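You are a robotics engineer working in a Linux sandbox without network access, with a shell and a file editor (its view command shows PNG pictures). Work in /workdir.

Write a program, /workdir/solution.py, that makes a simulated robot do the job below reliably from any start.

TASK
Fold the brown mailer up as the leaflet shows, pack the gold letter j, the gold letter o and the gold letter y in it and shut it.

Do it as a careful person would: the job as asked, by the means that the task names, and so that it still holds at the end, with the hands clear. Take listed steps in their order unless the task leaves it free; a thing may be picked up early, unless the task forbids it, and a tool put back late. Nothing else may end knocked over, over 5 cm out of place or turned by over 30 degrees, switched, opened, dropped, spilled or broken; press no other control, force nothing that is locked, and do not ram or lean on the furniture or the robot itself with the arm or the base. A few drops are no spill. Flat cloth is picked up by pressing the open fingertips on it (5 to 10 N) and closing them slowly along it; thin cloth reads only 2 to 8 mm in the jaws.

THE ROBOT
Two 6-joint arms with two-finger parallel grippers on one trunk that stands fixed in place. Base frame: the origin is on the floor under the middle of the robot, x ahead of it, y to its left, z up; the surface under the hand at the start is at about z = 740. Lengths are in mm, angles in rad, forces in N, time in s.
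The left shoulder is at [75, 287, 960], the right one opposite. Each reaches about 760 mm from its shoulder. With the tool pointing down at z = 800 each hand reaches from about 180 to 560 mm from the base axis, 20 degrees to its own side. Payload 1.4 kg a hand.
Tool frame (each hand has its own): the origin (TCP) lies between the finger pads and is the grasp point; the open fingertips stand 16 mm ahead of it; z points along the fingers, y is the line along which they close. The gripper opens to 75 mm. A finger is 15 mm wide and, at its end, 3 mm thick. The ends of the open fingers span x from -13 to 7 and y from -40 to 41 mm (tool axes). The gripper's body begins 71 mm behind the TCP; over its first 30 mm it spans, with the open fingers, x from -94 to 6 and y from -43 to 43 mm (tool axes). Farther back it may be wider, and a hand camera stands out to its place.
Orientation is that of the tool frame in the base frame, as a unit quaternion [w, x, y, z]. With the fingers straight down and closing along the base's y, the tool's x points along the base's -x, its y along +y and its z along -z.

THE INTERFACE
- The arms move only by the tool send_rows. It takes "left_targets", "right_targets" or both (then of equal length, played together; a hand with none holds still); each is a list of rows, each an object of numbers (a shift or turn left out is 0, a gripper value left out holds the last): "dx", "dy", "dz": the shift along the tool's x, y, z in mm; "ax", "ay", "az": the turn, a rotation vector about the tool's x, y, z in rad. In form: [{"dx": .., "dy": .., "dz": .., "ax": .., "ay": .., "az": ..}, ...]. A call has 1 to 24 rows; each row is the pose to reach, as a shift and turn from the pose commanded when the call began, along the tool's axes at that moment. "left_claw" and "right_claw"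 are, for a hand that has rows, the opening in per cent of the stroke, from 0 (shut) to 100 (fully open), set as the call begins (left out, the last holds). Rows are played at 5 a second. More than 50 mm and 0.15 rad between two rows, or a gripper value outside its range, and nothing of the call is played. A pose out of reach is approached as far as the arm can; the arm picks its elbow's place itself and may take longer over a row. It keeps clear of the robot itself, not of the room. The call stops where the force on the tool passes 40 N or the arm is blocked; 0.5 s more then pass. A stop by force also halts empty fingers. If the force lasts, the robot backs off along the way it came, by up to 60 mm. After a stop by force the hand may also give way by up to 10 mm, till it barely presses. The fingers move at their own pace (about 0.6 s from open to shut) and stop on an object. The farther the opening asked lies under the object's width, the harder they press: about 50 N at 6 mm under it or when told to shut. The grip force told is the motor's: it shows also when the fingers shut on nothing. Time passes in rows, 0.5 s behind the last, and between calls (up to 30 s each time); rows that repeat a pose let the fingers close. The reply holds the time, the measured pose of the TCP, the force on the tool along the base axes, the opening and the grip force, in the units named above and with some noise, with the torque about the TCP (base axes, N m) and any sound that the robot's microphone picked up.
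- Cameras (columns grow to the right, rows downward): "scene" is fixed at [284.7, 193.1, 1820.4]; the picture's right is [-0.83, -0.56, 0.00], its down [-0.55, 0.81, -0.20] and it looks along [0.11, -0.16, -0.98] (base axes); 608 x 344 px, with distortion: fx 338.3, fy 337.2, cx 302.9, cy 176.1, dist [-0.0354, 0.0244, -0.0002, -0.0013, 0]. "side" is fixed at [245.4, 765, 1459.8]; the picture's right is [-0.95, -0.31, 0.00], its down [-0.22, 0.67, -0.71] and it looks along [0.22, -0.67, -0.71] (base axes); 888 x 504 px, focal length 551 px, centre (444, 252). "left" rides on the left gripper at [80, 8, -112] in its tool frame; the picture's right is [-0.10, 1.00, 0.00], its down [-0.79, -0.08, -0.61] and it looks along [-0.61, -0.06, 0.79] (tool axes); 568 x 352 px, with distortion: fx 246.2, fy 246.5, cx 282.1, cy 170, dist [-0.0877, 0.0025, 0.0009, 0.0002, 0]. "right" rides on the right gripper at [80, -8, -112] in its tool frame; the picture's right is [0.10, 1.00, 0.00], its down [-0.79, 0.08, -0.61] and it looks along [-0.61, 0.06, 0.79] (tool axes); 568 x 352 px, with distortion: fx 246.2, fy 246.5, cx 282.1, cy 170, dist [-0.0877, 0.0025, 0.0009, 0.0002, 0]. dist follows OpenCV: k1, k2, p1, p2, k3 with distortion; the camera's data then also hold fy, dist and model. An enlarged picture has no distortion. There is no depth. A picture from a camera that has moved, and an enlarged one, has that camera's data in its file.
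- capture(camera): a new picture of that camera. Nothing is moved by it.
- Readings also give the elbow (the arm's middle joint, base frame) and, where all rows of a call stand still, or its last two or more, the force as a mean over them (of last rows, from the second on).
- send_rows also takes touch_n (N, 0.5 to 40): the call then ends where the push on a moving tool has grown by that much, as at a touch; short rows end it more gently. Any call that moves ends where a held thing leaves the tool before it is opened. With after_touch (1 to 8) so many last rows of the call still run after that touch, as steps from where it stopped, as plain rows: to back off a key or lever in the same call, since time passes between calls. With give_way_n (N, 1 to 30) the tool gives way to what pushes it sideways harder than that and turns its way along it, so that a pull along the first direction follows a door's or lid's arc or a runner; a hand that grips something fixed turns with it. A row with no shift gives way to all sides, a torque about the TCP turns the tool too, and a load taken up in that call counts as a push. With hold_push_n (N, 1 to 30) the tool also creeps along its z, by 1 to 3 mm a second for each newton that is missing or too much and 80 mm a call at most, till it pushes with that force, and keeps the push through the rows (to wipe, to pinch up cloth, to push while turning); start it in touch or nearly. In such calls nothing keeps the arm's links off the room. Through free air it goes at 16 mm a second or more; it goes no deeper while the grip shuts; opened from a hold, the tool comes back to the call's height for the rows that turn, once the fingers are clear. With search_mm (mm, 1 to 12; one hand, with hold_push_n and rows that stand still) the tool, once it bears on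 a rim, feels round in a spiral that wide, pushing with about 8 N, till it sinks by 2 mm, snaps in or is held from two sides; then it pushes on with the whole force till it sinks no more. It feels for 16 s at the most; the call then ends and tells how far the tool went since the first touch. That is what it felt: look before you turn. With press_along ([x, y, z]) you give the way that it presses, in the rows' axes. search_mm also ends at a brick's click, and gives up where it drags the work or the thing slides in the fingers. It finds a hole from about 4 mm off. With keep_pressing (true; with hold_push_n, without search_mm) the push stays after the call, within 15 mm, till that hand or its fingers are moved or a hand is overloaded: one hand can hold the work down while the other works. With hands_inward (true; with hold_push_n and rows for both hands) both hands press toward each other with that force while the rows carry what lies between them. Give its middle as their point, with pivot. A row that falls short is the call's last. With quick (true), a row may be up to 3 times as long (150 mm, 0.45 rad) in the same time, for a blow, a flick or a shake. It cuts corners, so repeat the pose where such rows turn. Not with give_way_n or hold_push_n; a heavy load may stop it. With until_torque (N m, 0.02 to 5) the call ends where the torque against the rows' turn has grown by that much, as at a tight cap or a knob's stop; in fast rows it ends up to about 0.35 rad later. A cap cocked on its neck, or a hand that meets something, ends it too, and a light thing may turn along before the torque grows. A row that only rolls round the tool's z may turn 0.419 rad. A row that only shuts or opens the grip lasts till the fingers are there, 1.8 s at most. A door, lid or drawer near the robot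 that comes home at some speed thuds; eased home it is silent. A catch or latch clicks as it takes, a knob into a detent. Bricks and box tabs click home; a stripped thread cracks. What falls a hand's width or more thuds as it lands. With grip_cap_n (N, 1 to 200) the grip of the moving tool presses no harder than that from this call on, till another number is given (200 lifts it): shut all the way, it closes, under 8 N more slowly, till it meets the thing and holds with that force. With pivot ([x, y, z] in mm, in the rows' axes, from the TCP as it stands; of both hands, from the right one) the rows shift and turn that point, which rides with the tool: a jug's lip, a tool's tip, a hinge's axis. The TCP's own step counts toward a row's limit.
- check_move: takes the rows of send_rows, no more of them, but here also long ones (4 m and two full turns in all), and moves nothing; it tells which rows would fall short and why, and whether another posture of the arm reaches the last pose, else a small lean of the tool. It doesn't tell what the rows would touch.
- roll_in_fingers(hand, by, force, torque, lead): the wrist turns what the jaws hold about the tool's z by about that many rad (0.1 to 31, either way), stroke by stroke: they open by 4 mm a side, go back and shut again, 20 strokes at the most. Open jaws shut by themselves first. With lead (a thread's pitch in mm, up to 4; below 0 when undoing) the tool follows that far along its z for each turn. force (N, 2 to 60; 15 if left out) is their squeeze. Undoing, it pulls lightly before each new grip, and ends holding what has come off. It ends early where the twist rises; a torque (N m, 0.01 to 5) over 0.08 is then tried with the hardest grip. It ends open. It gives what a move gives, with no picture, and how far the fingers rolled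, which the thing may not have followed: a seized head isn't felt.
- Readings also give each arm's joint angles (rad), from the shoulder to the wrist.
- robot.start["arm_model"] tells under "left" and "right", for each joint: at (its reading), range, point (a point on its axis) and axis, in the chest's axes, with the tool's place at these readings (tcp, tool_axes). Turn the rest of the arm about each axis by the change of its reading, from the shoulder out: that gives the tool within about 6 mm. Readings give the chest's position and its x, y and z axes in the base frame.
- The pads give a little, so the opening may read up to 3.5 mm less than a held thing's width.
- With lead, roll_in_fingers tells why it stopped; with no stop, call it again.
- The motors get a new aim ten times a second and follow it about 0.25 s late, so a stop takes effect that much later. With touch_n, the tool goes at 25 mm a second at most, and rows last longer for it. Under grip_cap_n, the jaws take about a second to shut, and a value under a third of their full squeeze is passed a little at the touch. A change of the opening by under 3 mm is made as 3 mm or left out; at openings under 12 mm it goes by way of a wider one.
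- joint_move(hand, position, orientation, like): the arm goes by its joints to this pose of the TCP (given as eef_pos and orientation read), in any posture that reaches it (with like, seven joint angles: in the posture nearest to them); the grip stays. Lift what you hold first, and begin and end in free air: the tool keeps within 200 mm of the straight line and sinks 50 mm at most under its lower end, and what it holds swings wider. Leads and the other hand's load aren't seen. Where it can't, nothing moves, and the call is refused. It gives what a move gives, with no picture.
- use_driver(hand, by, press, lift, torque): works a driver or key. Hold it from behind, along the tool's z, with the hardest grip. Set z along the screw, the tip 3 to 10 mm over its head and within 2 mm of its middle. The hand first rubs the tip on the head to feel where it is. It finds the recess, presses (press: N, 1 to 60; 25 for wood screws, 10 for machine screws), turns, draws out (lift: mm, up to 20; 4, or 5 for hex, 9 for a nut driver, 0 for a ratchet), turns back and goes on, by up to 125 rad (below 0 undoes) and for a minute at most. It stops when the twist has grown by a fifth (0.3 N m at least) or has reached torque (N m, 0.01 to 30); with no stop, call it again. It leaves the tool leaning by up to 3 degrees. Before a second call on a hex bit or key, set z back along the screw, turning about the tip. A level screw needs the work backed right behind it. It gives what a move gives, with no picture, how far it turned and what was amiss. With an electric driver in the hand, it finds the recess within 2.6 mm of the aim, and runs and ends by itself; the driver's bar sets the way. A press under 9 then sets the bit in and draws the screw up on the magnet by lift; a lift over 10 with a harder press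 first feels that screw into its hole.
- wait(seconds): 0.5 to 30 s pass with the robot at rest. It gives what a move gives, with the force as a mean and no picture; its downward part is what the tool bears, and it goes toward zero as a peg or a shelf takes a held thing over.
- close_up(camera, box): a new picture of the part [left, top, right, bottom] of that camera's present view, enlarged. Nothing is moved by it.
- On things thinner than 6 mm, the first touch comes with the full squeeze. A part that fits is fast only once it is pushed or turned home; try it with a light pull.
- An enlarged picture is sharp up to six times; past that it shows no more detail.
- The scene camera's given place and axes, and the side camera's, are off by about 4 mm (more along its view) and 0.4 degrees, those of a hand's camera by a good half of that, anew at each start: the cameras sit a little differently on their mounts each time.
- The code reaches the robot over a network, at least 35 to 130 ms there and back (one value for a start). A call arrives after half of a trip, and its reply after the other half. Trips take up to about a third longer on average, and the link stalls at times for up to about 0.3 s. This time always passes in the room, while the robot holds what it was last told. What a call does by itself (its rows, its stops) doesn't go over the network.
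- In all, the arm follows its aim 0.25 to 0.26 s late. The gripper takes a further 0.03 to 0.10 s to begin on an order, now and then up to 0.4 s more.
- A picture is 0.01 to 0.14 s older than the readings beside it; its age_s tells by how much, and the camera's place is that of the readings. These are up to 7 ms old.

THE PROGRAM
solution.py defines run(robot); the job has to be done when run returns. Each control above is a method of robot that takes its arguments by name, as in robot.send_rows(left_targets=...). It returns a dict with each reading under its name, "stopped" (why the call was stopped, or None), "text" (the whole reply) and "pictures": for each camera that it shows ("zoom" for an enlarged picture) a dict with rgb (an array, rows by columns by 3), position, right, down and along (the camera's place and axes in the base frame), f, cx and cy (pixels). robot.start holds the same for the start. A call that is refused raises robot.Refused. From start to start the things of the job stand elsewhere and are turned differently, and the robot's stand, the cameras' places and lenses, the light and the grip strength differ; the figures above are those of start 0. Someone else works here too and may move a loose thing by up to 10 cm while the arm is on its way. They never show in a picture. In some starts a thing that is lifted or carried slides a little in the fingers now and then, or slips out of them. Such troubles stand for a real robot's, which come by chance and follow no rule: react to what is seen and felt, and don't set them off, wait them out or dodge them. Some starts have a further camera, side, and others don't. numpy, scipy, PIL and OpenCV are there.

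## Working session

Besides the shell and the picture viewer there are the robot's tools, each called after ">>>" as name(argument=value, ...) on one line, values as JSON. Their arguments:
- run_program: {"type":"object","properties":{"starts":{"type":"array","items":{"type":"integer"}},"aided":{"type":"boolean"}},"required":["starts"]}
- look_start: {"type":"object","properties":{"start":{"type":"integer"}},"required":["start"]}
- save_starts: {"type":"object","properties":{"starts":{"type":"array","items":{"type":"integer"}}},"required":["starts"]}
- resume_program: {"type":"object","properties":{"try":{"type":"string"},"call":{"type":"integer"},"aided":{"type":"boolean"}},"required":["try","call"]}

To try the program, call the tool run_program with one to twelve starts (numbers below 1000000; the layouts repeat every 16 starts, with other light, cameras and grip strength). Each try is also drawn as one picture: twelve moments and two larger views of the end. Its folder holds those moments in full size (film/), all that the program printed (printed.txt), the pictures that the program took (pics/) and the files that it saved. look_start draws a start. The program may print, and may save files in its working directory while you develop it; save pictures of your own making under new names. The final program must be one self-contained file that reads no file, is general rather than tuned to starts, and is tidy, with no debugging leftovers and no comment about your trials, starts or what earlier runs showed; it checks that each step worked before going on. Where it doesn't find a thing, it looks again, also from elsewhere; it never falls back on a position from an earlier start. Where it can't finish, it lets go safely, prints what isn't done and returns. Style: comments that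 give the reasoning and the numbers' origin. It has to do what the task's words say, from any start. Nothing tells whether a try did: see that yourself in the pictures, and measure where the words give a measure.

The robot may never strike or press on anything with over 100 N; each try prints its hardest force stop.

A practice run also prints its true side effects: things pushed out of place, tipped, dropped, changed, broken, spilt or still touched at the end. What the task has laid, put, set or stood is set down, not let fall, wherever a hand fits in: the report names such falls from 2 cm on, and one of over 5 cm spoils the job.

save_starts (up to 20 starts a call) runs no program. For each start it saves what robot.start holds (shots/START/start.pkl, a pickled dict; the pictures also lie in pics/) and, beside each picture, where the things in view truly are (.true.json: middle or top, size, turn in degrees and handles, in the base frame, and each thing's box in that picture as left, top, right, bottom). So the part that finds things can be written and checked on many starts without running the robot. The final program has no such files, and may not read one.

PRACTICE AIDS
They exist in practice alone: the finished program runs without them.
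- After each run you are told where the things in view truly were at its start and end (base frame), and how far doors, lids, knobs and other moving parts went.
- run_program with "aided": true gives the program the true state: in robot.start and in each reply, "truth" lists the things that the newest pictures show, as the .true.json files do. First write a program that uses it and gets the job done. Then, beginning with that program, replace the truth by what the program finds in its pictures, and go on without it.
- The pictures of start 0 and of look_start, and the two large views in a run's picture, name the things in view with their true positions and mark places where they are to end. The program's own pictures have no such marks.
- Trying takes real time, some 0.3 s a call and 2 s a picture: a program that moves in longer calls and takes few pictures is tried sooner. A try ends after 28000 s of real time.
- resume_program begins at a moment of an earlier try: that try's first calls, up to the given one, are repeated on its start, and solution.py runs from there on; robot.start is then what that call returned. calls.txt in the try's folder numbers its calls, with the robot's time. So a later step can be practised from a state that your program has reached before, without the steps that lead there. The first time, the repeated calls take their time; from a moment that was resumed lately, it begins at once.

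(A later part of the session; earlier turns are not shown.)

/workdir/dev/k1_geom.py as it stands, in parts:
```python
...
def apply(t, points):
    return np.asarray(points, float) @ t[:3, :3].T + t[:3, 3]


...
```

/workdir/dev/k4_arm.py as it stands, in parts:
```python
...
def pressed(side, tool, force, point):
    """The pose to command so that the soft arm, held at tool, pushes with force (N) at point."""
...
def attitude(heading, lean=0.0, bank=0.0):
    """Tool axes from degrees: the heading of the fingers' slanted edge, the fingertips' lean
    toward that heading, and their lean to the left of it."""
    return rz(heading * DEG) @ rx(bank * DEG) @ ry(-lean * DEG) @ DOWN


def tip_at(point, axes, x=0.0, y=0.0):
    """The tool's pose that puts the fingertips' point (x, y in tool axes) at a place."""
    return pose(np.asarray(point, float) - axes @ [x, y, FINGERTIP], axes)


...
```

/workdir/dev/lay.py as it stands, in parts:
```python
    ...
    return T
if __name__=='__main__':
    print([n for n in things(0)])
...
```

>>> run_program(starts=[1,9], aided=true)

```text
start 1: the program ran to its end; ended at 899 s after 461 calls; force stops 0; side effects: none; picture: runs/047_start1/film.png
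truly, at the start (base frame, mm): brown mailer middle [452.0, 265.0, 741.0], turned -81.0 degrees; gold letter j middle [440.0, -59.0, 757.0], turned 97.0 degrees; brown mailer inside top [456.0, 266.0, 743.0], turned -81.0 degrees; gold letter o middle [528.0, -49.0, 757.0], turned 97.0 degrees; gold letter y middle [615.0, -38.0, 757.0], turned 97.0 degrees; brown mailer front wall middle [354.0, 250.0, 741.0], turned to 0.0 degrees (shut 90.0, open 0.0); brown mailer right front ear middle [374.0, 129.0, 741.0], turned to -0.0 degrees (shut 90.0, open 0.0); brown mailer left front ear middle [336.0, 371.0, 741.0], turned to -0.0 degrees (shut 90.0, open 0.0); brown mailer right outer wall middle [473.0, 131.0, 741.0], turned to 0.0 degrees (shut 90.0, open 0.0); brown mailer left outer wall middle [431.0, 400.0, 741.0], turned to 0.0 degrees (shut 90.0, open 0.0); brown mailer right wall top middle [479.0, 91.0, 741.0], turned to 0.0 degrees (shut 90.0, open 0.0); brown mailer back wall middle [550.0, 281.0, 741.0], turned to -0.0 degrees (shut 90.0, open 0.0); brown mailer left wall top middle [424.0, 440.0, 741.0], turned to 0.0 degrees (shut 90.0, open 0.0); brown mailer right inner wall middle [485.0, 51.0, 741.0], turned to 0.0 degrees (shut 90.0, open 0.0); brown mailer right back ear middle [567.0, 159.0, 741.0], turned to 0.0 degrees (shut 90.0, open 0.0); brown mailer left inner wall middle [418.0, 480.0, 741.0], turned to 0.0 degrees (shut 90.0, open 0.0)
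truly, at the end (base frame, mm): brown mailer middle [451.0, 267.0, 742.0], turned -95.0 degrees; gold letter j middle [491.0, 335.0, 751.0], turned 66.0 degrees; brown mailer inside top [455.0, 267.0, 743.0], turned -95.0 degrees; gold letter o middle [486.0, 271.0, 751.0], turned 67.0 degrees; gold letter y middle [379.0, 80.0, 748.0], turned 93.0 degrees; brown mailer left front ear middle [399.0, 368.0, 787.0], turned to 88.9 degrees (shut 90.0, open 0.0); brown mailer left inner wall middle [470.0, 478.0, 772.0], turned to 18.5 degrees (shut 90.0, open 0.0); brown mailer left wall top middle [467.0, 442.0, 755.0], turned to -0.2 degrees (shut 90.0, open 0.0); brown mailer front wall middle [368.0, 275.0, 771.0], turned to 52.7 degrees (shut 90.0, open 0.0); brown mailer left outer wall middle [463.0, 402.0, 748.0], turned to 9.5 degrees (shut 90.0, open 0.0)
truly, parts that move: brown mailer front wall turns from 90 (shut) to 0 (open) degrees: 0 at the start, -0.1 to 91.7 on the way, 52.7 at the end; brown mailer right front ear turns from 90 (shut) to 0 (open) degrees: -0 at the start, -0 to 172 on the way, 89.7 at the end; brown mailer left front ear turns from 90 (shut) to 0 (open) degrees: -0 at the start, -0 to 172 on the way, 88.9 at the end; brown mailer right outer wall turns from 90 (shut) to 0 (open) degrees: 0 at the start, -0.1 to 39 on the way, 6.1 at the end; brown mailer left outer wall turns from 90 (shut) to 0 (open) degrees: 0 at the start, -0.1 to 15.1 on the way, 9.5 at the end; brown mailer right wall top turns from 90 (shut) to 0 (open) degrees: 0 at the start, -1.2 to 25.8 on the way, 11.9 at the end; brown mailer back wall turns from 90 (shut) to 0 (open) degrees: -0 at the start, -0.1 to 92 on the way, 40.9 at the end; brown mailer left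 wall top turns from 90 (shut) to 0 (open) degrees: 0 at the start, -1.3 to 7.3 on the way, -0.2 at the end
 184.] F [-1. -1. -1.] w 0.0 box[451, 267, 742] y-5 t0 Lid=-0
417 wing over l [ 61.  40. 145.] F [-1. -0. -0.] w 0.0 box[451, 267, 742] y-5 t0 Lid=-0 Lw=1
426 tuck r [ 25. -70. 103.] F [-1. -1.  1.] w 0.0 box[451, 267, 741] y-5 t0 Lid=-0
== kept fold_wings call 432 box[451, 267, 742] y-5 t0 F=53 Lfe=89 Li=18 Lo=10 Lt=-0
437 follow [-0.  0.  2.] l [ 59.  -7. 241.] F [1. 1. 1.] w 55.9 box[451, 267, 742] y-5 t0 Lid=-0 Tk=-0
438 follow [1. 1. 6.] l [ 43.  -7. 220.] F [ 1. -0.  1.] w 55.9 box[451, 267, 742] y-5 t0 Lid=-0 Tk=-0
439 follow [2. 1. 6.] l [ 28.  -7. 206.] F [-1.  0.  0.] w 55.9 box[451, 267, 742] y-5 t0 Lid=-0 Tk=-0
440 follow [-1.  1. 10.] l [ 27.  -7. 185.] F [-1. -0. -0.] w 55.9 box[451, 267, 742] y-5 t0 Lid=-0 Tk=-0
441 follow [-7.  1. 10.] l [ 35.  -7. 175.] F [-1.  0. -1.] w 55.9 box[451, 267, 742] y-5 t0 Lid=-0 Tk=-0
442 follow [-10.   1.  12.] l [ 35.  -6. 165.] F [-2. -0. -0.] w 55.9 box[451, 267, 742] y-5 t0 Lid=-0 Tk=-0
  * 443 left hand out of reach, approached as far as the arm can: row 1 (row 1: joint 4 at its end (1 is at the shoulder); short by 8.0 mm
443 follow [-14.   0.  11.] l [ 35.  -6. 166.] F [-1. -0. -0.] w 44.1 box[451, 267, 742] y-5 t0 Lid=-0 Tk=-0
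444 follow [ 0. -1. 12.] l [-11.  -6. 154.] F [ 2. -0. -1.] w 44.1 box[451, 267, 742] y-5 t0 Lid=-0
445 follow [ 7. -2. 13.] l [-17.  -5. 141.] F [ 2.  0. -0.] w 44.1 box[451, 267, 742] y-5 t0 Lid=-0
446 follow [13. -1. 14.] l [-29.  -7. 124.] F [1. 0. 1.] w 44.1 box[451, 267, 742] y-5 t0 Lid=-0
447 follow [14. -1. 14.] l [-33.  -7. 108.] F [ 0.  1. -0.] w 44.1 box[451, 267, 742] y-5 t0 Lid=-0
448 follow [14. -0. 14.] l [-37.  -7.  96.] F [ 0.  0. -1.] w 44.1 box[451, 267, 742] y-5 t0
449 follow [14.  0. 14.] l [-40.  -7.  89.] F [ 1.  0. -0.] w 44.1 box[451, 267, 742] y-5 t0
450 follow [14.  0. 14.] l [-40.  -7.  89.] F [-0.  0. -0.] w 44.1 box[451, 267, 742] y-5 t0
451 follow [14. -0. 14.] l [-54.  -6.  95.] F [-2.  0. -1.] w 49.0 box[451, 267, 742] y-5 t0
452 follow [14. -1. 14.] l [-66.  -6. 104.] F [-1. -0.  0.] w 69.9 box[451, 267, 742] y-5 t0
453 follow [14. -1. 14.] l [-64.  -6.  97.] F [-1.  0.  0.] w 69.9 box[451, 267, 742] y-5 t0
454 follow [14. -2. 13.] l [-61.  -6.  87.] F [-0.  0.  0.] w 69.9 box[451, 267, 742] y-5 t0
455 follow [14. -1. 14.] l [-72.  -8.  70.] F [ 1.  0. -0.] w 69.9 box[451, 267, 742] y-5 t0
457 off l [-76.  -7. 146.] F [-1. -0. -1.] w 69.9 box[451, 267, 742] y-5 t0
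== kept close_lid call 461 box[451, 267, 742] y-5 t0 F=53 Lfe=89 Li=18 Lo=10 Lt=-0

start 9: the program ran to its end; ended at 776 s after 418 calls; force stops 0; side effects: none; picture: runs/047_start9/film.png
truly, at the start (base frame, mm): brown mailer middle [282.0, 52.0, 741.0], turned -106.0 degrees; gold letter j middle [532.0, -318.0, 757.0], turned -100.0 degrees; brown mailer inside top [285.0, 51.0, 743.0], turned -106.0 degrees; gold letter o middle [445.0, -302.0, 757.0], turned -100.0 degrees; gold letter y middle [359.0, -287.0, 757.0], turned -100.0 degrees; brown mailer right outer wall middle [244.0, -79.0, 741.0], turned to 0.0 degrees (shut 90.0, open 0.0); brown mailer back wall middle [377.0, 24.0, 741.0], turned to -0.0 degrees (shut 90.0, open 0.0); brown mailer front wall middle [187.0, 79.0, 741.0], turned to 0.0 degrees (shut 90.0, open 0.0); brown mailer right back ear middle [341.0, -93.0, 741.0], turned to 0.0 degrees (shut 90.0, open 0.0); brown mailer right front ear middle [154.0, -39.0, 741.0], turned to -0.0 degrees (shut 90.0, open 0.0); order board middle [445.0, -302.0, 744.0], turned -100.0 degrees; brown mailer right wall top middle [232.0, -118.0, 741.0], turned to 0.0 degrees (shut 90.0, open 0.0); brown mailer left outer wall middle [320.0, 182.0, 741.0], turned to 0.0 degrees (shut 90.0, open 0.0); brown mailer right inner wall middle [221.0, -157.0, 741.0], turned to 0.0 degrees (shut 90.0, open 0.0); brown mailer left back ear middle [410.0, 142.0, 741.0], turned to 0.0 degrees (shut 90.0, open 0.0); brown mailer left front ear middle [222.0, 197.0, 741.0], turned to -0.0 degrees (shut 90.0, open 0.0)
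truly, at the end (base frame, mm): brown mailer middle [377.0, 153.0, 741.0], turned -94.0 degrees; gold letter j middle [354.0, 109.0, 751.0], turned -1.0 degrees; brown mailer inside top [381.0, 153.0, 743.0], turned -94.0 degrees; gold letter o middle [410.0, 152.0, 751.0], turned -112.0 degrees; gold letter y middle [411.0, 208.0, 751.0], turned -95.0 degrees; brown mailer left wall top middle [383.0, 248.0, 817.0], turned to 82.3 degrees (shut 90.0, open 0.0); brown mailer left front ear middle [349.0, 250.0, 778.0], turned to 89.6 degrees (shut 90.0, open 0.0); brown mailer left outer wall middle [384.0, 251.0, 779.0], turned to 89.7 degrees (shut 90.0, open 0.0); brown mailer left inner wall middle [383.0, 244.0, 780.0], turned to 97.1 degrees (shut 90.0, open 0.0); brown mailer left lid wing middle [384.0, 240.0, 786.0], turned to 89.2 degrees (shut 90.0, open 0.0); brown mailer left back ear middle [416.0, 246.0, 777.0], turned to 89.6 degrees (shut 90.0, open 0.0); order board middle [446.0, -302.0, 744.0], turned -100.0 degrees
truly, parts that move: brown mailer right outer wall turns from 90 (shut) to 0 (open) degrees: 0 at the start, -0.2 to 90.4 on the way, 89.7 at the end; brown mailer back wall turns from 90 (shut) to 0 (open) degrees: -0 at the start, -0.9 to 91.9 on the way, 91 at the end; brown mailer front wall turns from 90 (shut) to 0 (open) degrees: 0 at the start, -3.9 to 89.5 on the way, 89.3 at the end; brown mailer right back ear turns from 90 (shut) to 0 (open) degrees: 0 at the start, -0.1 to 172 on the way, 89.6 at the end; brown mailer right front ear turns from 90 (shut) to 0 (open) degrees: -0 at the start, -0 to 172 on the way, 89.6 at the end; brown mailer right wall top turns from 90 (shut) to 0 (open) degrees: 0 at the start, -0.5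 to 98.1 on the way, 83.6 at the end; brown mailer left outer wall turns from 90 (shut) to 0 (open) degrees: 0 at the start, -0.1 to 98.9 on the way, 89.7 at the end; brown mailer right inner wall turns from 90 (shut) to 0 (open) degrees: 0 at the start, 0 to 109.3 on the way, 95.8 at the end
5 tuck r [ 30. -57. 195.] F [-2. -1.  8.] w 2.3 box[394, 148, 746] y-3 t4 Lid=7 Tk=96
== kept fold_wings call 390 box[394, 150, 741] y-3 t0 Lfe=90 Li=97 Lo=90 Lt=82 Lw=84
396 follow [-1. -1. -1.] l [ 60.  -6. 244.] F [ 1.  1. -0.] w 55.9 box[394, 150, 741] y-3 t0 Lid=1 Tk=46
397 follow [-2. -2.  1.] l [ 47.  -5. 223.] F [ 1. -1.  1.] w 55.9 box[394, 150, 741] y-3 t0 Lid=5 Tk=60
398 follow [-3. -2.  0.] l [ 30.  -6. 207.] F [1. 1. 2.] w 55.8 box[394, 150, 741] y-3 t0 Lid=10 Tk=72
399 follow [-3. -4. -1.] l [ 24.  -5. 190.] F [-3.  0.  3.] w 55.9 box[394, 150, 741] y-3 t0 Lid=14 Tk=88
400 follow [-2. -5. -1.] l [ 26.  -5. 176.] F [-1.  0.  4.] w 56.0 box[394, 150, 741] y-3 t0 Lid=15 Tk=104
401 follow [-2. -4.  3.] l [ 30.  -8. 162.] F [-2.  1.  2.] w 56.0 box[395, 150, 741] y-3 t0 Lid=8 Tk=119
  * 402 stopped in row 3 (left hand): the held thing left the tool; the commanded pose is now the measured one
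402 follow [-6. -2.  5.] l [ 28.  -9. 163.] F [-1.  2.  0.] w 41.9 box[391, 149, 741] y-3 t0 Lid=7 Tk=127
403 follow [-5. -0.  4.] l [  6.  -9. 157.] F [3. 0. 3.] w 42.2 box[381, 151, 741] y-4 t0 Lid=14 Tk=127
404 follow [-3.  1.  2.] l [-10.  -8. 145.] F [ 1. -0.  3.] w 42.4 box[381, 151, 741] y-4 t0 Lid=26 Tk=127
405 follow [-2.  2. -1.] l [-23.  -7. 130.] F [ 1. -1.  3.] w 42.5 box[381, 151, 741] y-4 t0 Lid=39 Tk=128
406 follow [-0.  2.  1.] l [-30.  -7. 112.] F [-0. -0.  4.] w 42.5 box[381, 151, 741] y-4 t0 Lid=52 Tk=130
407 follow [1. 2. 1.] l [-33.  -7. 103.] F [ 0. -1.  2.] w 42.6 box[381, 151, 741] y-4 t0 Lid=58 Tk=130
408 follow [2. 1. 2.] l [-34.  -6.  95.] F [ 2. -1.  2.] w 42.6 box[382, 151, 741] y-4 t0 Lid=63 Tk=129
409 follow [2. 1. 3.] l [-34.  -7.  95.] F [-0.  0.  3.] w 42.6 box[382, 151, 741] y-4 t0 Lid=64 Tk=129
410 follow [ 6. -1.  5.] l [-43.  -4.  99.] F [-1. -0.  2.] w 49.0 box[380, 153, 741] y-4 t0 Lid=65 Tk=112
411 follow [ 8. -2.  5.] l [-56.  -5. 104.] F [0. 0. 2.] w 70.1 box[377, 153, 741] y-4 t0 Lid=66 Tk=105
412 follow [11. -4.  7.] l [-60.  -4.  95.] F [-3.  0.  2.] w 70.0 box[377, 153, 741] y-4 t0 Lid=78 Tk=100
413 follow [13. -5.  7.] l [-60.  -5.  85.] F [ 0. -1.  3.] w 70.0 box[377, 153, 741] y-4 t0 Lid=87 Tk=93
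414 follow [14. -7.  8.] l [-61.  -4.  79.] F [-2. -0.  9.] w 70.0 box[377, 153, 741] y-4 t0 Lid=91 Tk=88
416 off l [-64.  -4. 156.] F [ 0.  0. -1.] w 70.0 box[377, 153, 741] y-4 t0 Lid=91 Tk=88
418  box off [-17.1   2.1  -1. ]
== kept close_lid call 418 box[377, 153, 741] y-4 t0 Lbe=90 Lfe=90 Li=97 Lo=90 Lt=82 Lw=89
```

```bash
cd /workdir/runs; for r in 047_start1 047_start9; do ls -la --time-style=full-iso $r/solution.py $r/*.pkl $r/film.png | awk '{print $7,$9}' | grep -v shot | sort | cut -c1-8,19-; ls $r/shot* | wc -l; done; sed -n 1,75p 047_start1/printed.txt | cut -c1-150
```

```text
00:00:00 047_start1/film.png
19:36:58 047_start1/solution.py
19:37:38 047_start1/cal.pkl
19:39:30 047_start1/first_ear.pkl
19:44:19 047_start1/stand_ears.pkl
19:46:20 047_start1/crease_flaps.pkl
19:52:48 047_start1/left_wall.pkl
19:57:43 047_start1/right_wall.pkl
20:01:39 047_start1/pack_letters.pkl
20:03:33 047_start1/fold_wings.pkl
20:04:23 047_start1/close_lid.pkl
48
00:00:00 047_start9/film.png
19:37:00 047_start9/solution.py
19:38:06 047_start9/cal.pkl
19:39:56 047_start9/first_ear.pkl
19:44:38 047_start9/stand_ears.pkl
19:46:33 047_start9/crease_flaps.pkl
19:51:10 047_start9/left_wall.pkl
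19:54:16 047_start9/right_wall.pkl
19:57:26 047_start9/pack_letters.pkl
20:01:16 047_start9/fold_wings.pkl
20:02:43 047_start9/close_lid.pkl
48
left 142 innov [4.3 5.8 5.1] [-0.3 -0.6  3.4]
left 119 innov [-2.9  2.9  1.5] [1.  0.2 0.4]
left 167 innov [-0.7 -1.9 -0.5] [-0.1  0.2 -0.1]
left 142 innov [0.9 0.8 0. ] [-0.1 -0.1  0.1]
left 158 innov [2.5 0.5 0.5] [-0.1 -0.1 -0.1]
left 124 innov [-0.6 -0.7  0.2] [-0.1  0.1 -0.1]
== kept cal call 28 box[452, 265, 741] y9 t0 F=0 Lfe=-0 Li=0 Lo=0 Lt=0
37 raised l [ 94. 111.  20.] F [-1.  1. 18.] w 52.8 Lbe=52
44 over l [90. 52.  9.] F [-1.  0.  2.] w 0.0 Lbe=172
52 pinch l [110.  95.  33.] F [1. 1. 0.] w 2.3 
56  box off [ 6. -4.  1.]
== kept first_ear call 56 box[411, 276, 741] y1 t0 B=0 F=0 Lbe=89 Lfe=0 Li=-0 Lid=-0 Lo=0 Lt=-0 Lw=0 Rbe=0 Tk=-0
63 raised l [-16. 204.  30.] F [ 2.  2. 17.] w 66.1 Li=47
73 raised l [   5. -202.   25.] F [ 1. -1. 19.] w 68.0 Ri=47
82 raised l [  95. -109.   20.] F [ 1. -2. 16.] w 53.6 Rbe=52
91 raised l [ -74. -111.   22.] F [ 0.  1. 17.] w 53.2 Rfe=52
100 raised l [-77. 110.  22.] F [ 1.  1. 18.] w 52.1 Lfe=53
112 over l [-83.  52.   8.] F [-1. -0.  3.] w 0.0 Lfe=172
126 over r [-83. -53.  12.] F [-3. -4.  3.] w 0.0 Rfe=172
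132 over r [ 93. -48.  16.] F [-2. -2.  2.] w 0.0 Rbe=172
== kept stand_ears call 134 box[409, 272, 741] y1 t0 B=-0 F=0 Lbe=89 Lfe=89 Lo=0 Lt=0 Rbe=90 Ri=18 Ro=0 Rt=0 Rw=1
  * 139 stops so far: 1 | stopped in row 11 (right hand): the arm was blocked (hand on something outside); the commanded pose is now the m
144 flap up l [ -0.  58. 113.] F [ 2.  2. -0.] w 0.0 box[415, 194, 742] y5 t0 Li=19 Lo=8 Lt=-0
151  box off [  4.6 -79.1   4. ]
157 flap up r [   1. -157.  106.] F [-3. -3. -1.] w 0.0 box[415, 193, 741] y5 t0 Ri=53 Ro=33 Rt=13
165 pinch l [109.  95.  33.] F [-1. -0. -0.] w 2.3 
169  box off [ 1.7 -3.9 -1. ]
== kept crease_flaps call 169 box[383, 187, 742] y21 t0 B=-0 F=0 Lbe=89 Lfe=88 Li=19 Lid=0 Lo=8 Lt=-0 Lw=0 Rbe=89 Tk=0
174 pinch l [-113.   94.   17.] F [0. 0. 0.] w 2.3 
175 wall 0+51 lean 7 l [-79.  95.  54.] F [-1. -0.  2.] w 2.3 box[383, 189, 742] y21 t1 F=49 Lfe=91
183 pinch l [-95.  95.  37.] F [-1. -0.  0.] w 2.3 
184 wall 21+50 lean 16 l [-54.  95.  52.] F [-0.  1.  2.] w 2.3 box[383, 190, 742] y21 t1 F=70 Lfe=90
192 pinch l [-83.  94.  44.] F [-0.  1.  0.] w 2.3 
193 wall 34+49 lean 21 l [-41.  95.  47.] F [-1. -0.  1.] w 2.3 box[383, 191, 742] y21 t0 F=82 Lfe=90
197 front held r [-14. -68.  78.] F [ 1. -0.  6.] w 66.1 box[383, 191, 741] y21 t0 F=82 Rfe=87
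200 front up r [ -4. -68.  74.] F [-2. -2.  8.] w 66.1 box[383, 191, 741] y21 t0 F=91 Rfe=86
205 pinch l [110.  95.  20.] F [-2. -0.  0.] w 2.3 
206 wall 0+72 lean -19 l [58. 95. 51.] F [-1.  1.  2.] w 2.3 box[380, 191, 742] y22 t0 B=70 Lbe=89
214 pinch l [93. 95. 40.] F [ 2. -1.  0.] w 2.3 
215 wall 27+65 lean -9 l [39. 94. 45.] F [ 1. -0.  1.] w 2.3 box[380, 191, 742] y22 t0 B=91 Lbe=89 Lid=-0
216 both held r [ -3. -70.  66.] F [-2. -1. 14.] w 66.5 box[380, 191, 741] y22 t0 B=91 Rbe=89 Rfe=83
217 both held r [ -4. -72.  66.] F [-3. -1. 15.] w 66.5 box[380, 191, 741] y22 t0 B=91 Rbe=88 Rfe=80
221 helper off l [ 40. 205. 157.] F [ 2. -1.  0.] w 30.4 box[380, 191, 741] y22 t0 B=91 F=89 Lid=-4
225 up l [-23. 116.  94.] F [-0.  2.  1.] w 34.6 box[380, 191, 741] y22 t0 Lo=8 Lt=-0
226 roll l [-26. 101.  92.] F [-0. -0.  1.] w 34.6 Lo=8
227 roll l [-33.  97.  85.] F [-1.  1. -0.] w 34.6 Lo=8
228 roll l [-38. 101.  74.] F [2. 0. 0.] w 34.6 Lo=8 Lt=-0
229 roll l [-39. 104.  65.] F [1. 0. 1.] w 34.6 Lo=8 Lt=-0
230 roll l [-39. 107.  58.] F [-0.  1.  0.] w 34.6 Lo=8 Lt=-0
231 fold l [-41. 101.  52.] F [-0. -0.  1.] w 27.4 Lo=8 Lt=-0
232 fold l [-41. 102.  45.] F [0. 1. 1.] w 27.4 Lo=8 Lt=-0
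233 fold l [-27.  86.  43.] F [ 0.  1. -0.] w 35.3 Lo=8 Lt=-0
234 fold l [-23.  83.  24.] F [-1.  1.  0.] w 38.4 Lo=8 Lt=-0
235 shut l [-18.  94.  17.] F [-1.  1.  1.] w 2.7 box[380, 191, 742] y22 t0 Lo=8 Lt=-0
238 rolled l [-27.  86.  25.] F [-7.  9. 17.] w 3.4 box[378, 186, 746] y25 t3 Lo=8 Lt=-0
243 rolled l [-22.  82.  22.] F [-5.  6. 10.] w 3.4 box[375, 186, 744] y25 t1 Lo=9 Lt=-0
248 rolled l [-17.  83.  22.] F [-1.  7. 11.] w 3.8 box[377, 188, 743] y24 t1 Lo=9 Lt=-0
253 rolled l [-20.  85.  19.] F [-1.  1.  7.] w 2.3 box[377, 189, 741] y24 t0 Lo=9 Lt=-0
258 rolled l [-19.  85.  19.] F [-2.  3.  8.] w 2.3 box[377, 189, 741] y24 t0 Lo=9 Lt=-0
263 rolled l [-20.  85.  19.] F [-1.  1.  6.] w 2.3 box[377, 189, 741] y23 t0 Lo=9 Lt=-0
268 rolled l [-20.  85.  19.] F [-0.  1.  6.] w 2.3 box[377, 189, 741] y24 t0 Lo=9 Lt=-0
== kept left_wall call 269 box[377, 188, 742] y24 t0 B=92 F=55 Lbe=106 Lfe=101 Lid=-5 Lo=9 Lt=-0 Rbe=85 Rfe=70 Ro=8 Rw=-4
  * 271 right hand out of reach, approached as far as the arm can: row 5 (row 5: joint 4 at its end (1 is at the shoulder); short by 18.0 
274  box off [-8.7  2.4 -1. ]
278  box off [2.2 5.6 1. ]
279 up r [ -17. -130.   93.] F [-1. -2.  0.] w 34.6 box[378, 184, 742] y26 t0 Ri=52 Ro=36 Rt=12
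280 roll r [ -17. -113.   94.] F [-1. -4.  2.] w 33.1 Ri=64 Ro=39 Rt=13
281 roll r [ -16. -113.   85.] F [ 0. -5.  3.] w 33.4 Ri=72 Ro=33 Rt=13
282 roll r [ -18. -119.   66.] F [ 1. -5.  2.] w 33.8 Ri=90 Ro=18 Rt=13
283 roll r [ -23. -123.   51.] F [-0. -3.  2.] w 33.4 Ri=103 Ro=8 Rt=12
284 roll r [ -26. -125.   43.] F [ 1. -2.  2.] w 33.4 Ri=109 Ro=2 Rt=11
  * 285 stops so far: 1 | stopped in row 2 (right hand): the held thing left the tool; the commanded pose is now the measured one
286 fold l [-23. 102.  19.] F [-1.  3.  2.] w 1.9 Ri=109 Ro=0 Rt=7
287 fold r [ -23. -120.   39.] F [ 0. -4.  4.] w 26.6 Ri=119 Ro=-0 Rt=7
288 fold r [-29. -89.  40.] F [-0. -2.  0.] w 34.6 Ri=144 Ro=11 Rt=8
```

```bash
cd /workdir/runs; sed -n 11,112p 047_start9/printed.txt | grep -v "raised\|over \|pinch\| follow" | cut -c1-140; cd /workdir; ls runs/047_start1/shot1[345]* | tr '\n' ' '; cat > dev/shot.py <<'E'
import pickle,sys,cv2,numpy as np,glob
def load(f):
    d=pickle.load(open(f,'rb')); d['pic']['rgb']=cv2.imdecode(d['pic']['rgb'],1); return d
def sheet(ims,out,cols=4,cell=400):
    rows=(len(ims)+cols-1)//cols; M=np.zeros((rows*cell,cols*cell,3),np.uint8)
    for i,(t,m) in enumerate(ims):
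        k=cell/max(m.shape[:2]); m=cv2.resize(np.ascontiguousarray(m),None,fx=k,fy=k,interpolation=cv2.INTER_AREA)[:cell,:cell].copy(); cv2.putText(m,str(t),(3,14),0,.5,(255,255,0),1)
        M[i//cols*cell:i//cols*cell+m.shape[0],i%cols*cell:i%cols*cell+m.shape[1]]=m
    cv2.imwrite(out,M[...,::-1])
if __name__=='__main__':
    fs=sorted(glob.glob('/workdir/runs/%s/shot*.pkl'%sys.argv[1])); a,b=int(sys.argv[2]),int(sys.argv[3])
    fs=[f for f in fs if a<=int(f[-7:-4])<=b]
    sheet([(f[-7:-4],load(f)['pic']['rgb']) for f in fs],'/workdir/pics/m.png',int(sys.argv[4]),int(sys.argv[5])); print(len(fs),load(fs[0])['pic']['rgb'].shape)
E
python3 dev/shot.py 047_start1 128 152 4 450
```

```text
right 128 innov [-0.2 -0.1  0. ] [-0.3  0.1  0.1]
right 123 innov [ 0.  -0.6 -0. ] [-0.   0.  -0.2]
== kept cal call 46 box[282, 52, 741] y-16 t0 Lfe=-0 Li=0 Lt=0
74  box off [ 1. -7.  0.]
== kept first_ear call 74 box[356, 193, 741] y0 t0 B=0 F=0 Lbe=89 Lfe=0 Li=0 Lid=-0 Lo=0 Lt=0 Lw=0 Rbe=0 Tk=0
114  box off [-3.  4. -1.]
== kept stand_ears call 150 box[353, 195, 742] y0 t0 B=-0 F=0 Lbe=89 Lfe=90 Lo=0 Lt=-1 Rbe=90 Ri=17 Ro=0 Rt=0 Rw=0
160 flap up l [  3.  60. 115.] F [ 2.  2. -1.] w 0.0 box[353, 195, 741] y0 t0 Li=29 Lo=99 Lt=6
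173 flap up r [  -1. -151.  111.] F [-0. -1.  0.] w 0.0 box[353, 195, 741] y0 t0 Ri=37 Ro=47 Rt=10
185  box off [-0.4 -6.3 -1. ]
== kept crease_flaps call 185 box[382, 184, 741] y21 t0 B=-0 F=0 Lbe=89 Lfe=89 Li=20 Lid=0 Lo=43 Lt=1 Lw=1 Rbe=90 Tk=0
191 wall 0+51 lean 7 l [-83.  95.  57.] F [-3.  0.  2.] w 2.4 box[387, 186, 743] y21 t1 F=41 Lfe=91
197  box off [4.8 1.4 0. ]
200 wall 21+50 lean 16 l [-55.  95.  54.] F [-0. -0.  2.] w 2.4 box[387, 187, 742] y21 t0 F=62 Lfe=90
209 wall 34+49 lean 21 l [-41.  95.  48.] F [-1. -0.  1.] w 2.4 box[387, 186, 742] y21 t0 F=75 Lfe=90
213 front held r [-13. -65.  83.] F [-1. -1.  8.] w 66.4 box[387, 186, 741] y21 t0 F=75 Rfe=92
216 front up r [ -2. -64.  81.] F [ 0. -1.  8.] w 66.2 box[387, 186, 741] y21 t0 F=84 Rfe=93
222 wall 0+72 lean -19 l [61. 98. 54.] F [ 1.  1. -1.] w 2.4 box[383, 187, 743] y22 t2 B=70 Lbe=90
231 wall 27+65 lean -9 l [40. 96. 45.] F [0. 1. 4.] w 2.4 box[384, 185, 741] y22 t0 B=92 Lbe=89
232 both held r [  1. -65.  71.] F [-1.  0. 14.] w 66.2 box[384, 185, 741] y22 t0 B=92 Rbe=90 Rfe=92
233 both held r [  1. -64.  71.] F [ 0. -0. 14.] w 66.1 box[384, 185, 741] y22 t0 B=92 Rbe=90 Rfe=92
237 helper off l [ 44. 207. 156.] F [ 1. -1.  1.] w 30.4 box[384, 185, 741] y22 t0 B=91 F=87 Lid=-4
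241 up l [-23. 118.  92.] F [1. 2. 0.] w 34.4 box[384, 185, 741] y22 t0 Li=21 Lo=87 Lt=2
242 roll l [-24. 107.  91.] F [-1.  2.  1.] w 34.3 Lt=8 Li=29 Lo=90
243 roll l [-24. 102.  88.] F [-0.  3.  3.] w 34.3 Lt=14 Li=40 Lo=90
244 roll l [-24.  99.  83.] F [-0.  3.  6.] w 34.4 Lt=26 Li=43 Lo=90
245 roll l [-24.  96.  75.] F [1. 1. 5.] w 34.6 Lt=50 Li=43 Lo=90
246 roll l [-23.  97.  67.] F [ 2. -1.  6.] w 34.6 Lt=77 Li=40 Lo=90
247 fold l [-26.  93.  62.] F [1. 0. 4.] w 27.8 Lt=87 Li=41 Lo=88
248 fold l [-27.  91.  55.] F [0. 0. 3.] w 27.7 Lt=97 Li=43 Lo=89
249 fold l [-25.  84.  45.] F [-1.  1.  2.] w 34.9 Lt=98 Li=43 Lo=89
250 fold l [-21.  81.  26.] F [1. 1. 3.] w 38.0 Li=54 Lo=89 Lt=98
251 shut l [-18.  88.  20.] F [-2.  4.  5.] w 25.7 box[384, 185, 741] y22 t0 Li=69 Lo=89 Lt=95
254 rolled l [-17.  89.  31.] F [-5. 12. 18.] w 9.8 box[388, 182, 747] y22 t3 Li=102 Lo=90 Lt=78
  * 258 left_mean force: [2.4, -4.23, 1.07] | right_mean force: [0.84, -0.03, 14.8] | heard: click, click
259 rolled l [-20.  92.  31.] F [-6. 15. 20.] w 10.2 box[387, 184, 747] y22 t3 Li=94 Lo=90 Lt=87
== kept left_wall call 260 box[387, 183, 748] y22 t4 B=90 F=88 Lbe=90 Lfe=90 Li=94 Lo=90 Lt=86 Rbe=88 Rfe=94 Ro=16 Rw=-2
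268  box off [5.8 6.3 0. ]
269 up r [ -22. -120.   93.] F [-3. -2. -1.] w 34.4 box[382, 176, 742] y22 t1 Ri=25 Ro=83 Rt=4
270 roll r [ -22. -104.   92.] F [-1. -3.  2.] w 34.3 Rt=7 Ri=30 Ro=90
271 roll r [ -23. -100.   89.] F [ 1. -3.  4.] w 34.4 Rt=13 Ri=40 Ro=90
272 roll r [-23. -96.  84.] F [ 1. -2.  5.] w 34.6 Rt=24 Ri=45 Ro=90
273 roll r [-23. -94.  77.] F [ 1. -0.  5.] w 34.6 Rt=43 Ri=45 Ro=90
274 roll r [-23. -97.  64.] F [1. 1. 5.] w 34.6 Rt=85 Ri=42 Ro=87
275 fold r [-26. -90.  58.] F [0. 0. 3.] w 27.8 Rt=91 Ri=45 Ro=88
276 fold r [-31. -91.  45.] F [ 1. -0.  2.] w 25.1 Rt=98 Ri=56 Ro=89
277 fold r [-29. -85.  43.] F [-6. -3.  1.] w 35.3 Ri=46 Ro=89 Rt=97
278 fold r [-22. -82.  32.] F [-4. -1.  2.] w 38.4 Ri=51 Ro=89 Rt=98
279 shut r [-18. -91.  25.] F [-4. -1.  3.] w 22.0 box[381, 175, 742] y23 t0 Ri=79 Ro=89 Rt=87
282 rolled r [-14. -88.  29.] F [ -7. -10.  12.] w 9.5 box[384, 182, 744] y23 t1 Ri=103 Ro=90 Rt=78
  * 286 left_mean force: [0.64, 0.1, 1.44] | right_mean force: [-1.07, 0.95, -0.12] | heard: click, click
287 rolled r [-18. -90.  24.] F [-4. -8.  9.] w 9.4 box[386, 181, 746] y24 t3 Ri=96 Ro=90 Rt=84
== kept right_wall call 299 box[380, 148, 741] y-1 t0 Lbe=90 Lfe=90 Li=97 Lo=90 Lt=82 Lw=1
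301 plan j 1.2 slot -54 w15 lean 25 r [-194. -696.  244.] F [ 1. -0.  0.] w 25.9 
 letters {'j': [160.0, -463.0, 9.0], 'o': [73.0, -449.0, 9.0], 'y': [-13.0, -435.0, 9.0]}
308 grip j r [ 174. -477.   16.] F [ 3. -0. -1.] w 17.3 
  travel tight 309 {'room': 3, 'a': 32, 'b': 12, 'tried': 29}
313 down j r [  2. -31.  10.] F [1. 1. 0.] w 6.2 
 letters {'j': [-17.0, -42.0, 3.0], 'o': [73.0, -449.0, 9.0], 'y': [-13.0, -435.0, 9.0]}
317 plan o 1.9 slot 0 w45 lean 25 r [  1. -35. 102.] F [ 0. -1. -1.] w 25.2 
  travel tight 317 {'room': 6, 'a': 11, 'b': 91, 'tried': 36}
 letters {'j': [-17.0, -42.0, 3.0], 'o': [73.0, -449.0, 9.0], 'y': [-13.0, -435.0, 9.0]}
324 grip o r [  76. -451.   16.] F [-1.  0.  0.] w 44.0 
329 down o r [26.  1. 15.] F [ 0. -1.  2.] w 20.9 
 letters {'j': [-20.0, -43.0, 3.0], 'o': [32.0, 1.0, 3.0], 'y': [-13.0, -435.0, 9.0]}
333 plan y 2.6 slot 54 w15 lean 15 r [ 25.  -2. 106.] F [-0.  0.  0.] w 55.9 
  travel tight 333 {'room': 6, 'a': 7, 'b': 98, 'tried': 31}
 letters {'j': [-20.0, -43.0, 3.0], 'o': [32.0, 1.0, 3.0], 'y': [-13.0, -435.0, 9.0]}
339 grip y r [ -34. -429.   14.] F [-2. -0.  0.] w 17.8 
  travel tight 340 {'room': 2, 'a': 32, 'b': -1, 'tried': 32}
runs/047_start1/shot130.pkl runs/047_start1/shot138.pkl runs/047_start1/shot142.pkl runs/047_start1/shot151.pkl runs/047_start1/shot155.pkl 4 (346, 608, 3)
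```

View /workdir/pics/m.png

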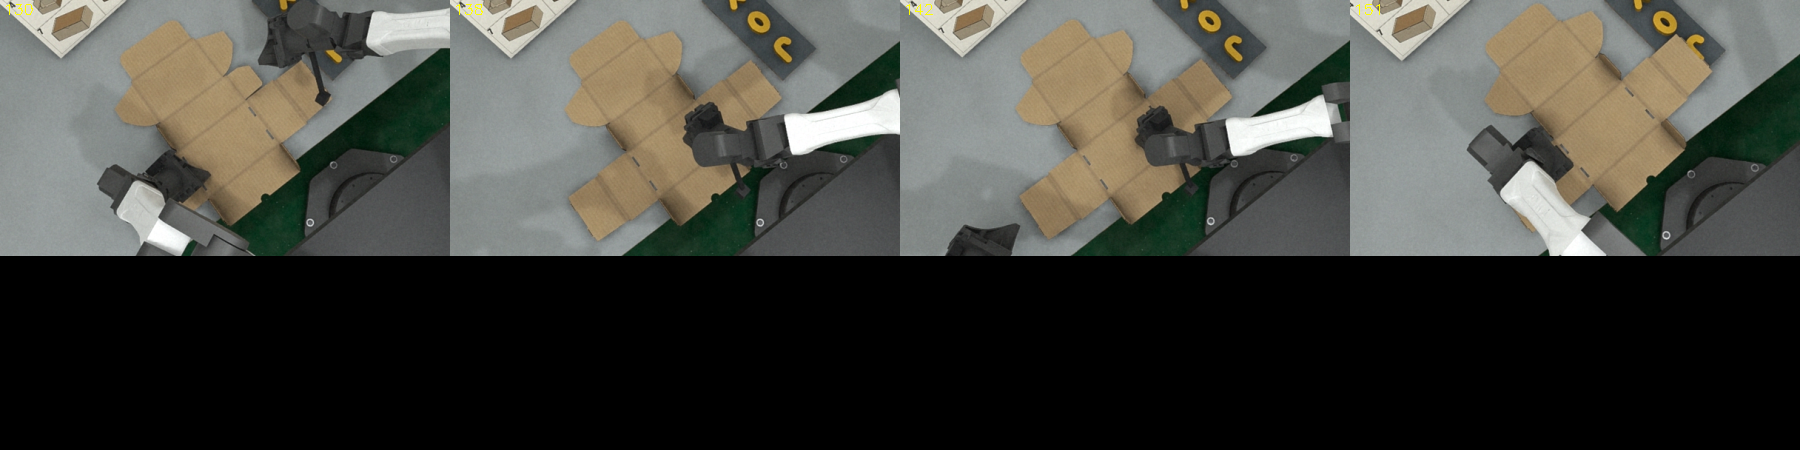

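```bash
cd /workdir/runs; grep -h "grip [joy]\|down [joy]\|plan " 047_start1/printed.txt 047_start9/printed.txt | cut -c1-100; sed -n '/plan y/,/wing 80/p' 047_start9/printed.txt | tail -9 | cut -c1-150;  grep -A14 "kept pack" 047_start9/printed.txt | cut -c1-130; cd ../dev; python3 - <<'E'
from k6_work import *
for P in ([399,252],[343,175],[416,102],[400,170]):
    T=tip_at([*P,743],attitude(0,22,25)); print(P,np.linalg.norm(pressed(-1,T,np.array([0,0,-12]),apply(T,[0,0,16]))[:3,3]-T[:3,3]).round())
E
python3 shot.py 047_start9 300 350 4 450; ls /workdir/runs/047_start9/film
```

```text
337 plan j 1.6 slot 54 w30 lean 25 r [-225. -684.  241.] F [-0. -0. -0.] w 25.8 
345 grip j r [  73. -207.   13.] F [ 1. -1.  1.] w 14.1 
351 down j r [ 4. 40. 12.] F [ 0.  0. -0.] w 6.5 
355 plan o 2.0 slot 0 w48 lean 25 r [ -2.  43. 104.] F [0. 1. 0.] w 40.7 
362 grip o r [ 141. -193.   14.] F [ 3.  1. -0.] w 45.6 
367 down o r [-7. -0. 11.] F [1. 1. 1.] w 20.5 
371 plan y 3.1 slot -54 w15 lean 40 r [-13.  -1. 102.] F [-0.  1. -0.] w 58.5 
377 grip y r [ 251. -176.   16.] F [6. 2. 1.] w 6.5 
382 down y r [ 26. -56.  24.] F [-1. -1.  2.] w 6.5 
301 plan j 1.2 slot -54 w15 lean 25 r [-194. -696.  244.] F [ 1. -0.  0.] w 25.9 
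308 grip j r [ 174. -477.   16.] F [ 3. -0. -1.] w 17.3 
313 down j r [  2. -31.  10.] F [1. 1. 0.] w 6.2 
317 plan o 1.9 slot 0 w45 lean 25 r [  1. -35. 102.] F [ 0. -1. -1.] w 25.2 
324 grip o r [  76. -451.   16.] F [-1.  0.  0.] w 44.0 
329 down o r [26.  1. 15.] F [ 0. -1.  2.] w 20.9 
333 plan y 2.6 slot 54 w15 lean 15 r [ 25.  -2. 106.] F [-0.  0.  0.] w 55.9 
339 grip y r [ -34. -429.   14.] F [-2. -0.  0.] w 17.8 
344 down y r [ 7. 57. 11.] F [ 0.  1. -0.] w 6.0 
  travel tight 340 {'room': 2, 'a': 32, 'b': -1, 'tried': 32}
342 follow [-1.  0. -4.] r [  8.  56. 101.] F [ 1.  0. -0.] w 6.0 box[381, 149, 741] y-2 t0 Lid=-1 Tk=-0
343 follow [-1.  0. -4.] r [ 7. 56. 31.] F [-0.  1.  0.] w 6.0 box[381, 149, 741] y-2 t0 Lid=-1
344 follow [-2.  0. -4.] r [ 7. 57. 11.] F [ 0.  1. -0.] w 6.0 box[381, 149, 741] y-2 t0 Lid=-1
344 down y r [ 7. 57. 11.] F [ 0.  1. -0.] w 6.0 
 letters {'j': [-18.0, -42.0, 3.0], 'o': [34.0, 1.0, 3.0], 'y': [34.0, 55.0, 3.0]}
== kept pack_letters call 351 box[382, 149, 741] y-2 t0 Lbe=90 Lfe=90 Li=97 Lo=90 Lt=82 Lw=1
356 lid held l [ 61.  54. 182.] F [-0. -0. -0.] w 2.4 box[380, 149, 742] y-2 t0 Lid=1 Tk=-0
360 wing 80 r [  34. -108.  142.] F [ 5. -1. -0.] w 0.0 box[372, 151, 742] y-4 t0 Lid=-1 Rw=50
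== kept pack_letters call 351 box[382, 149, 741] y-2 t0 Lbe=90 Lfe=90 Li=97 Lo=90 Lt=82 Lw=1
356 lid held l [ 61.  54. 182.] F [-0. -0. -0.] w 2.4 box[380, 149, 742] y-2 t0 Lid=1 Tk=-0
360 wing 80 r [  34. -108.  142.] F [ 5. -1. -0.] w 0.0 box[372, 151, 742] y-4 t0 Lid=-1 Rw=50
361 wing over r [ 54. -39. 138.] F [-1. -1.  1.] w 0.0 box[382, 149, 742] y-2 t0 Lid=1 Rw=172
372 lid held r [ 64. -54. 181.] F [1. 1. 2.] w 2.4 box[386, 150, 741] y-2 t0 Lid=0 Tk=-0
376 wing 80 l [ 31. 112. 142.] F [4. 3. 1.] w 0.0 box[381, 148, 742] y0 t0 Lid=-0 Lw=52
377 wing over l [ 55.  47. 134.] F [-3.  0.  0.] w 0.0 box[395, 148, 742] y-3 t0 Lid=1 Lw=164
380  box off [ 8.1 -1.7 -1. ]
385 tuck r [ 30. -57. 195.] F [-2. -1.  8.] w 2.3 box[394, 148, 746] y-3 t4 Lid=7 Tk=96
== kept fold_wings call 390 box[394, 150, 741] y-3 t0 Lfe=90 Li=97 Lo=90 Lt=82 Lw=84
396 follow [-1. -1. -1.] l [ 60.  -6. 244.] F [ 1.  1. -0.] w 55.9 box[394, 150, 741] y-3 t0 Lid=1 Tk=46
397 follow [-2. -2.  1.] l [ 47.  -5. 223.] F [ 1. -1.  1.] w 55.9 box[394, 150, 741] y-3 t0 Lid=5 Tk=60
398 follow [-3. -2.  0.] l [ 30.  -6. 207.] F [1. 1. 2.] w 55.8 box[394, 150, 741] y-3 t0 Lid=10 Tk=72
399 follow [-3. -4. -1.] l [ 24.  -5. 190.] F [-3.  0.  3.] w 55.9 box[394, 150, 741] y-3 t0 Lid=14 Tk=88
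400 follow [-2. -5. -1.] l [ 26.  -5. 176.] F [-1.  0.  4.] w 56.0 box[394, 150, 741] y-3 t0 Lid=15 Tk=104
[399, 252] 104.0
[343, 175] 89.0
[416, 102] 85.0
[400, 170] 93.0
8 (344, 608, 3)
00_0s.png
01_32s.png
02_57s.png
03_98s.png
04_128s.png
05_191s.png
06_245s.png
07_341s.png
08_424s.png
09_563s.png
10_660s.png
11_776s.png
```

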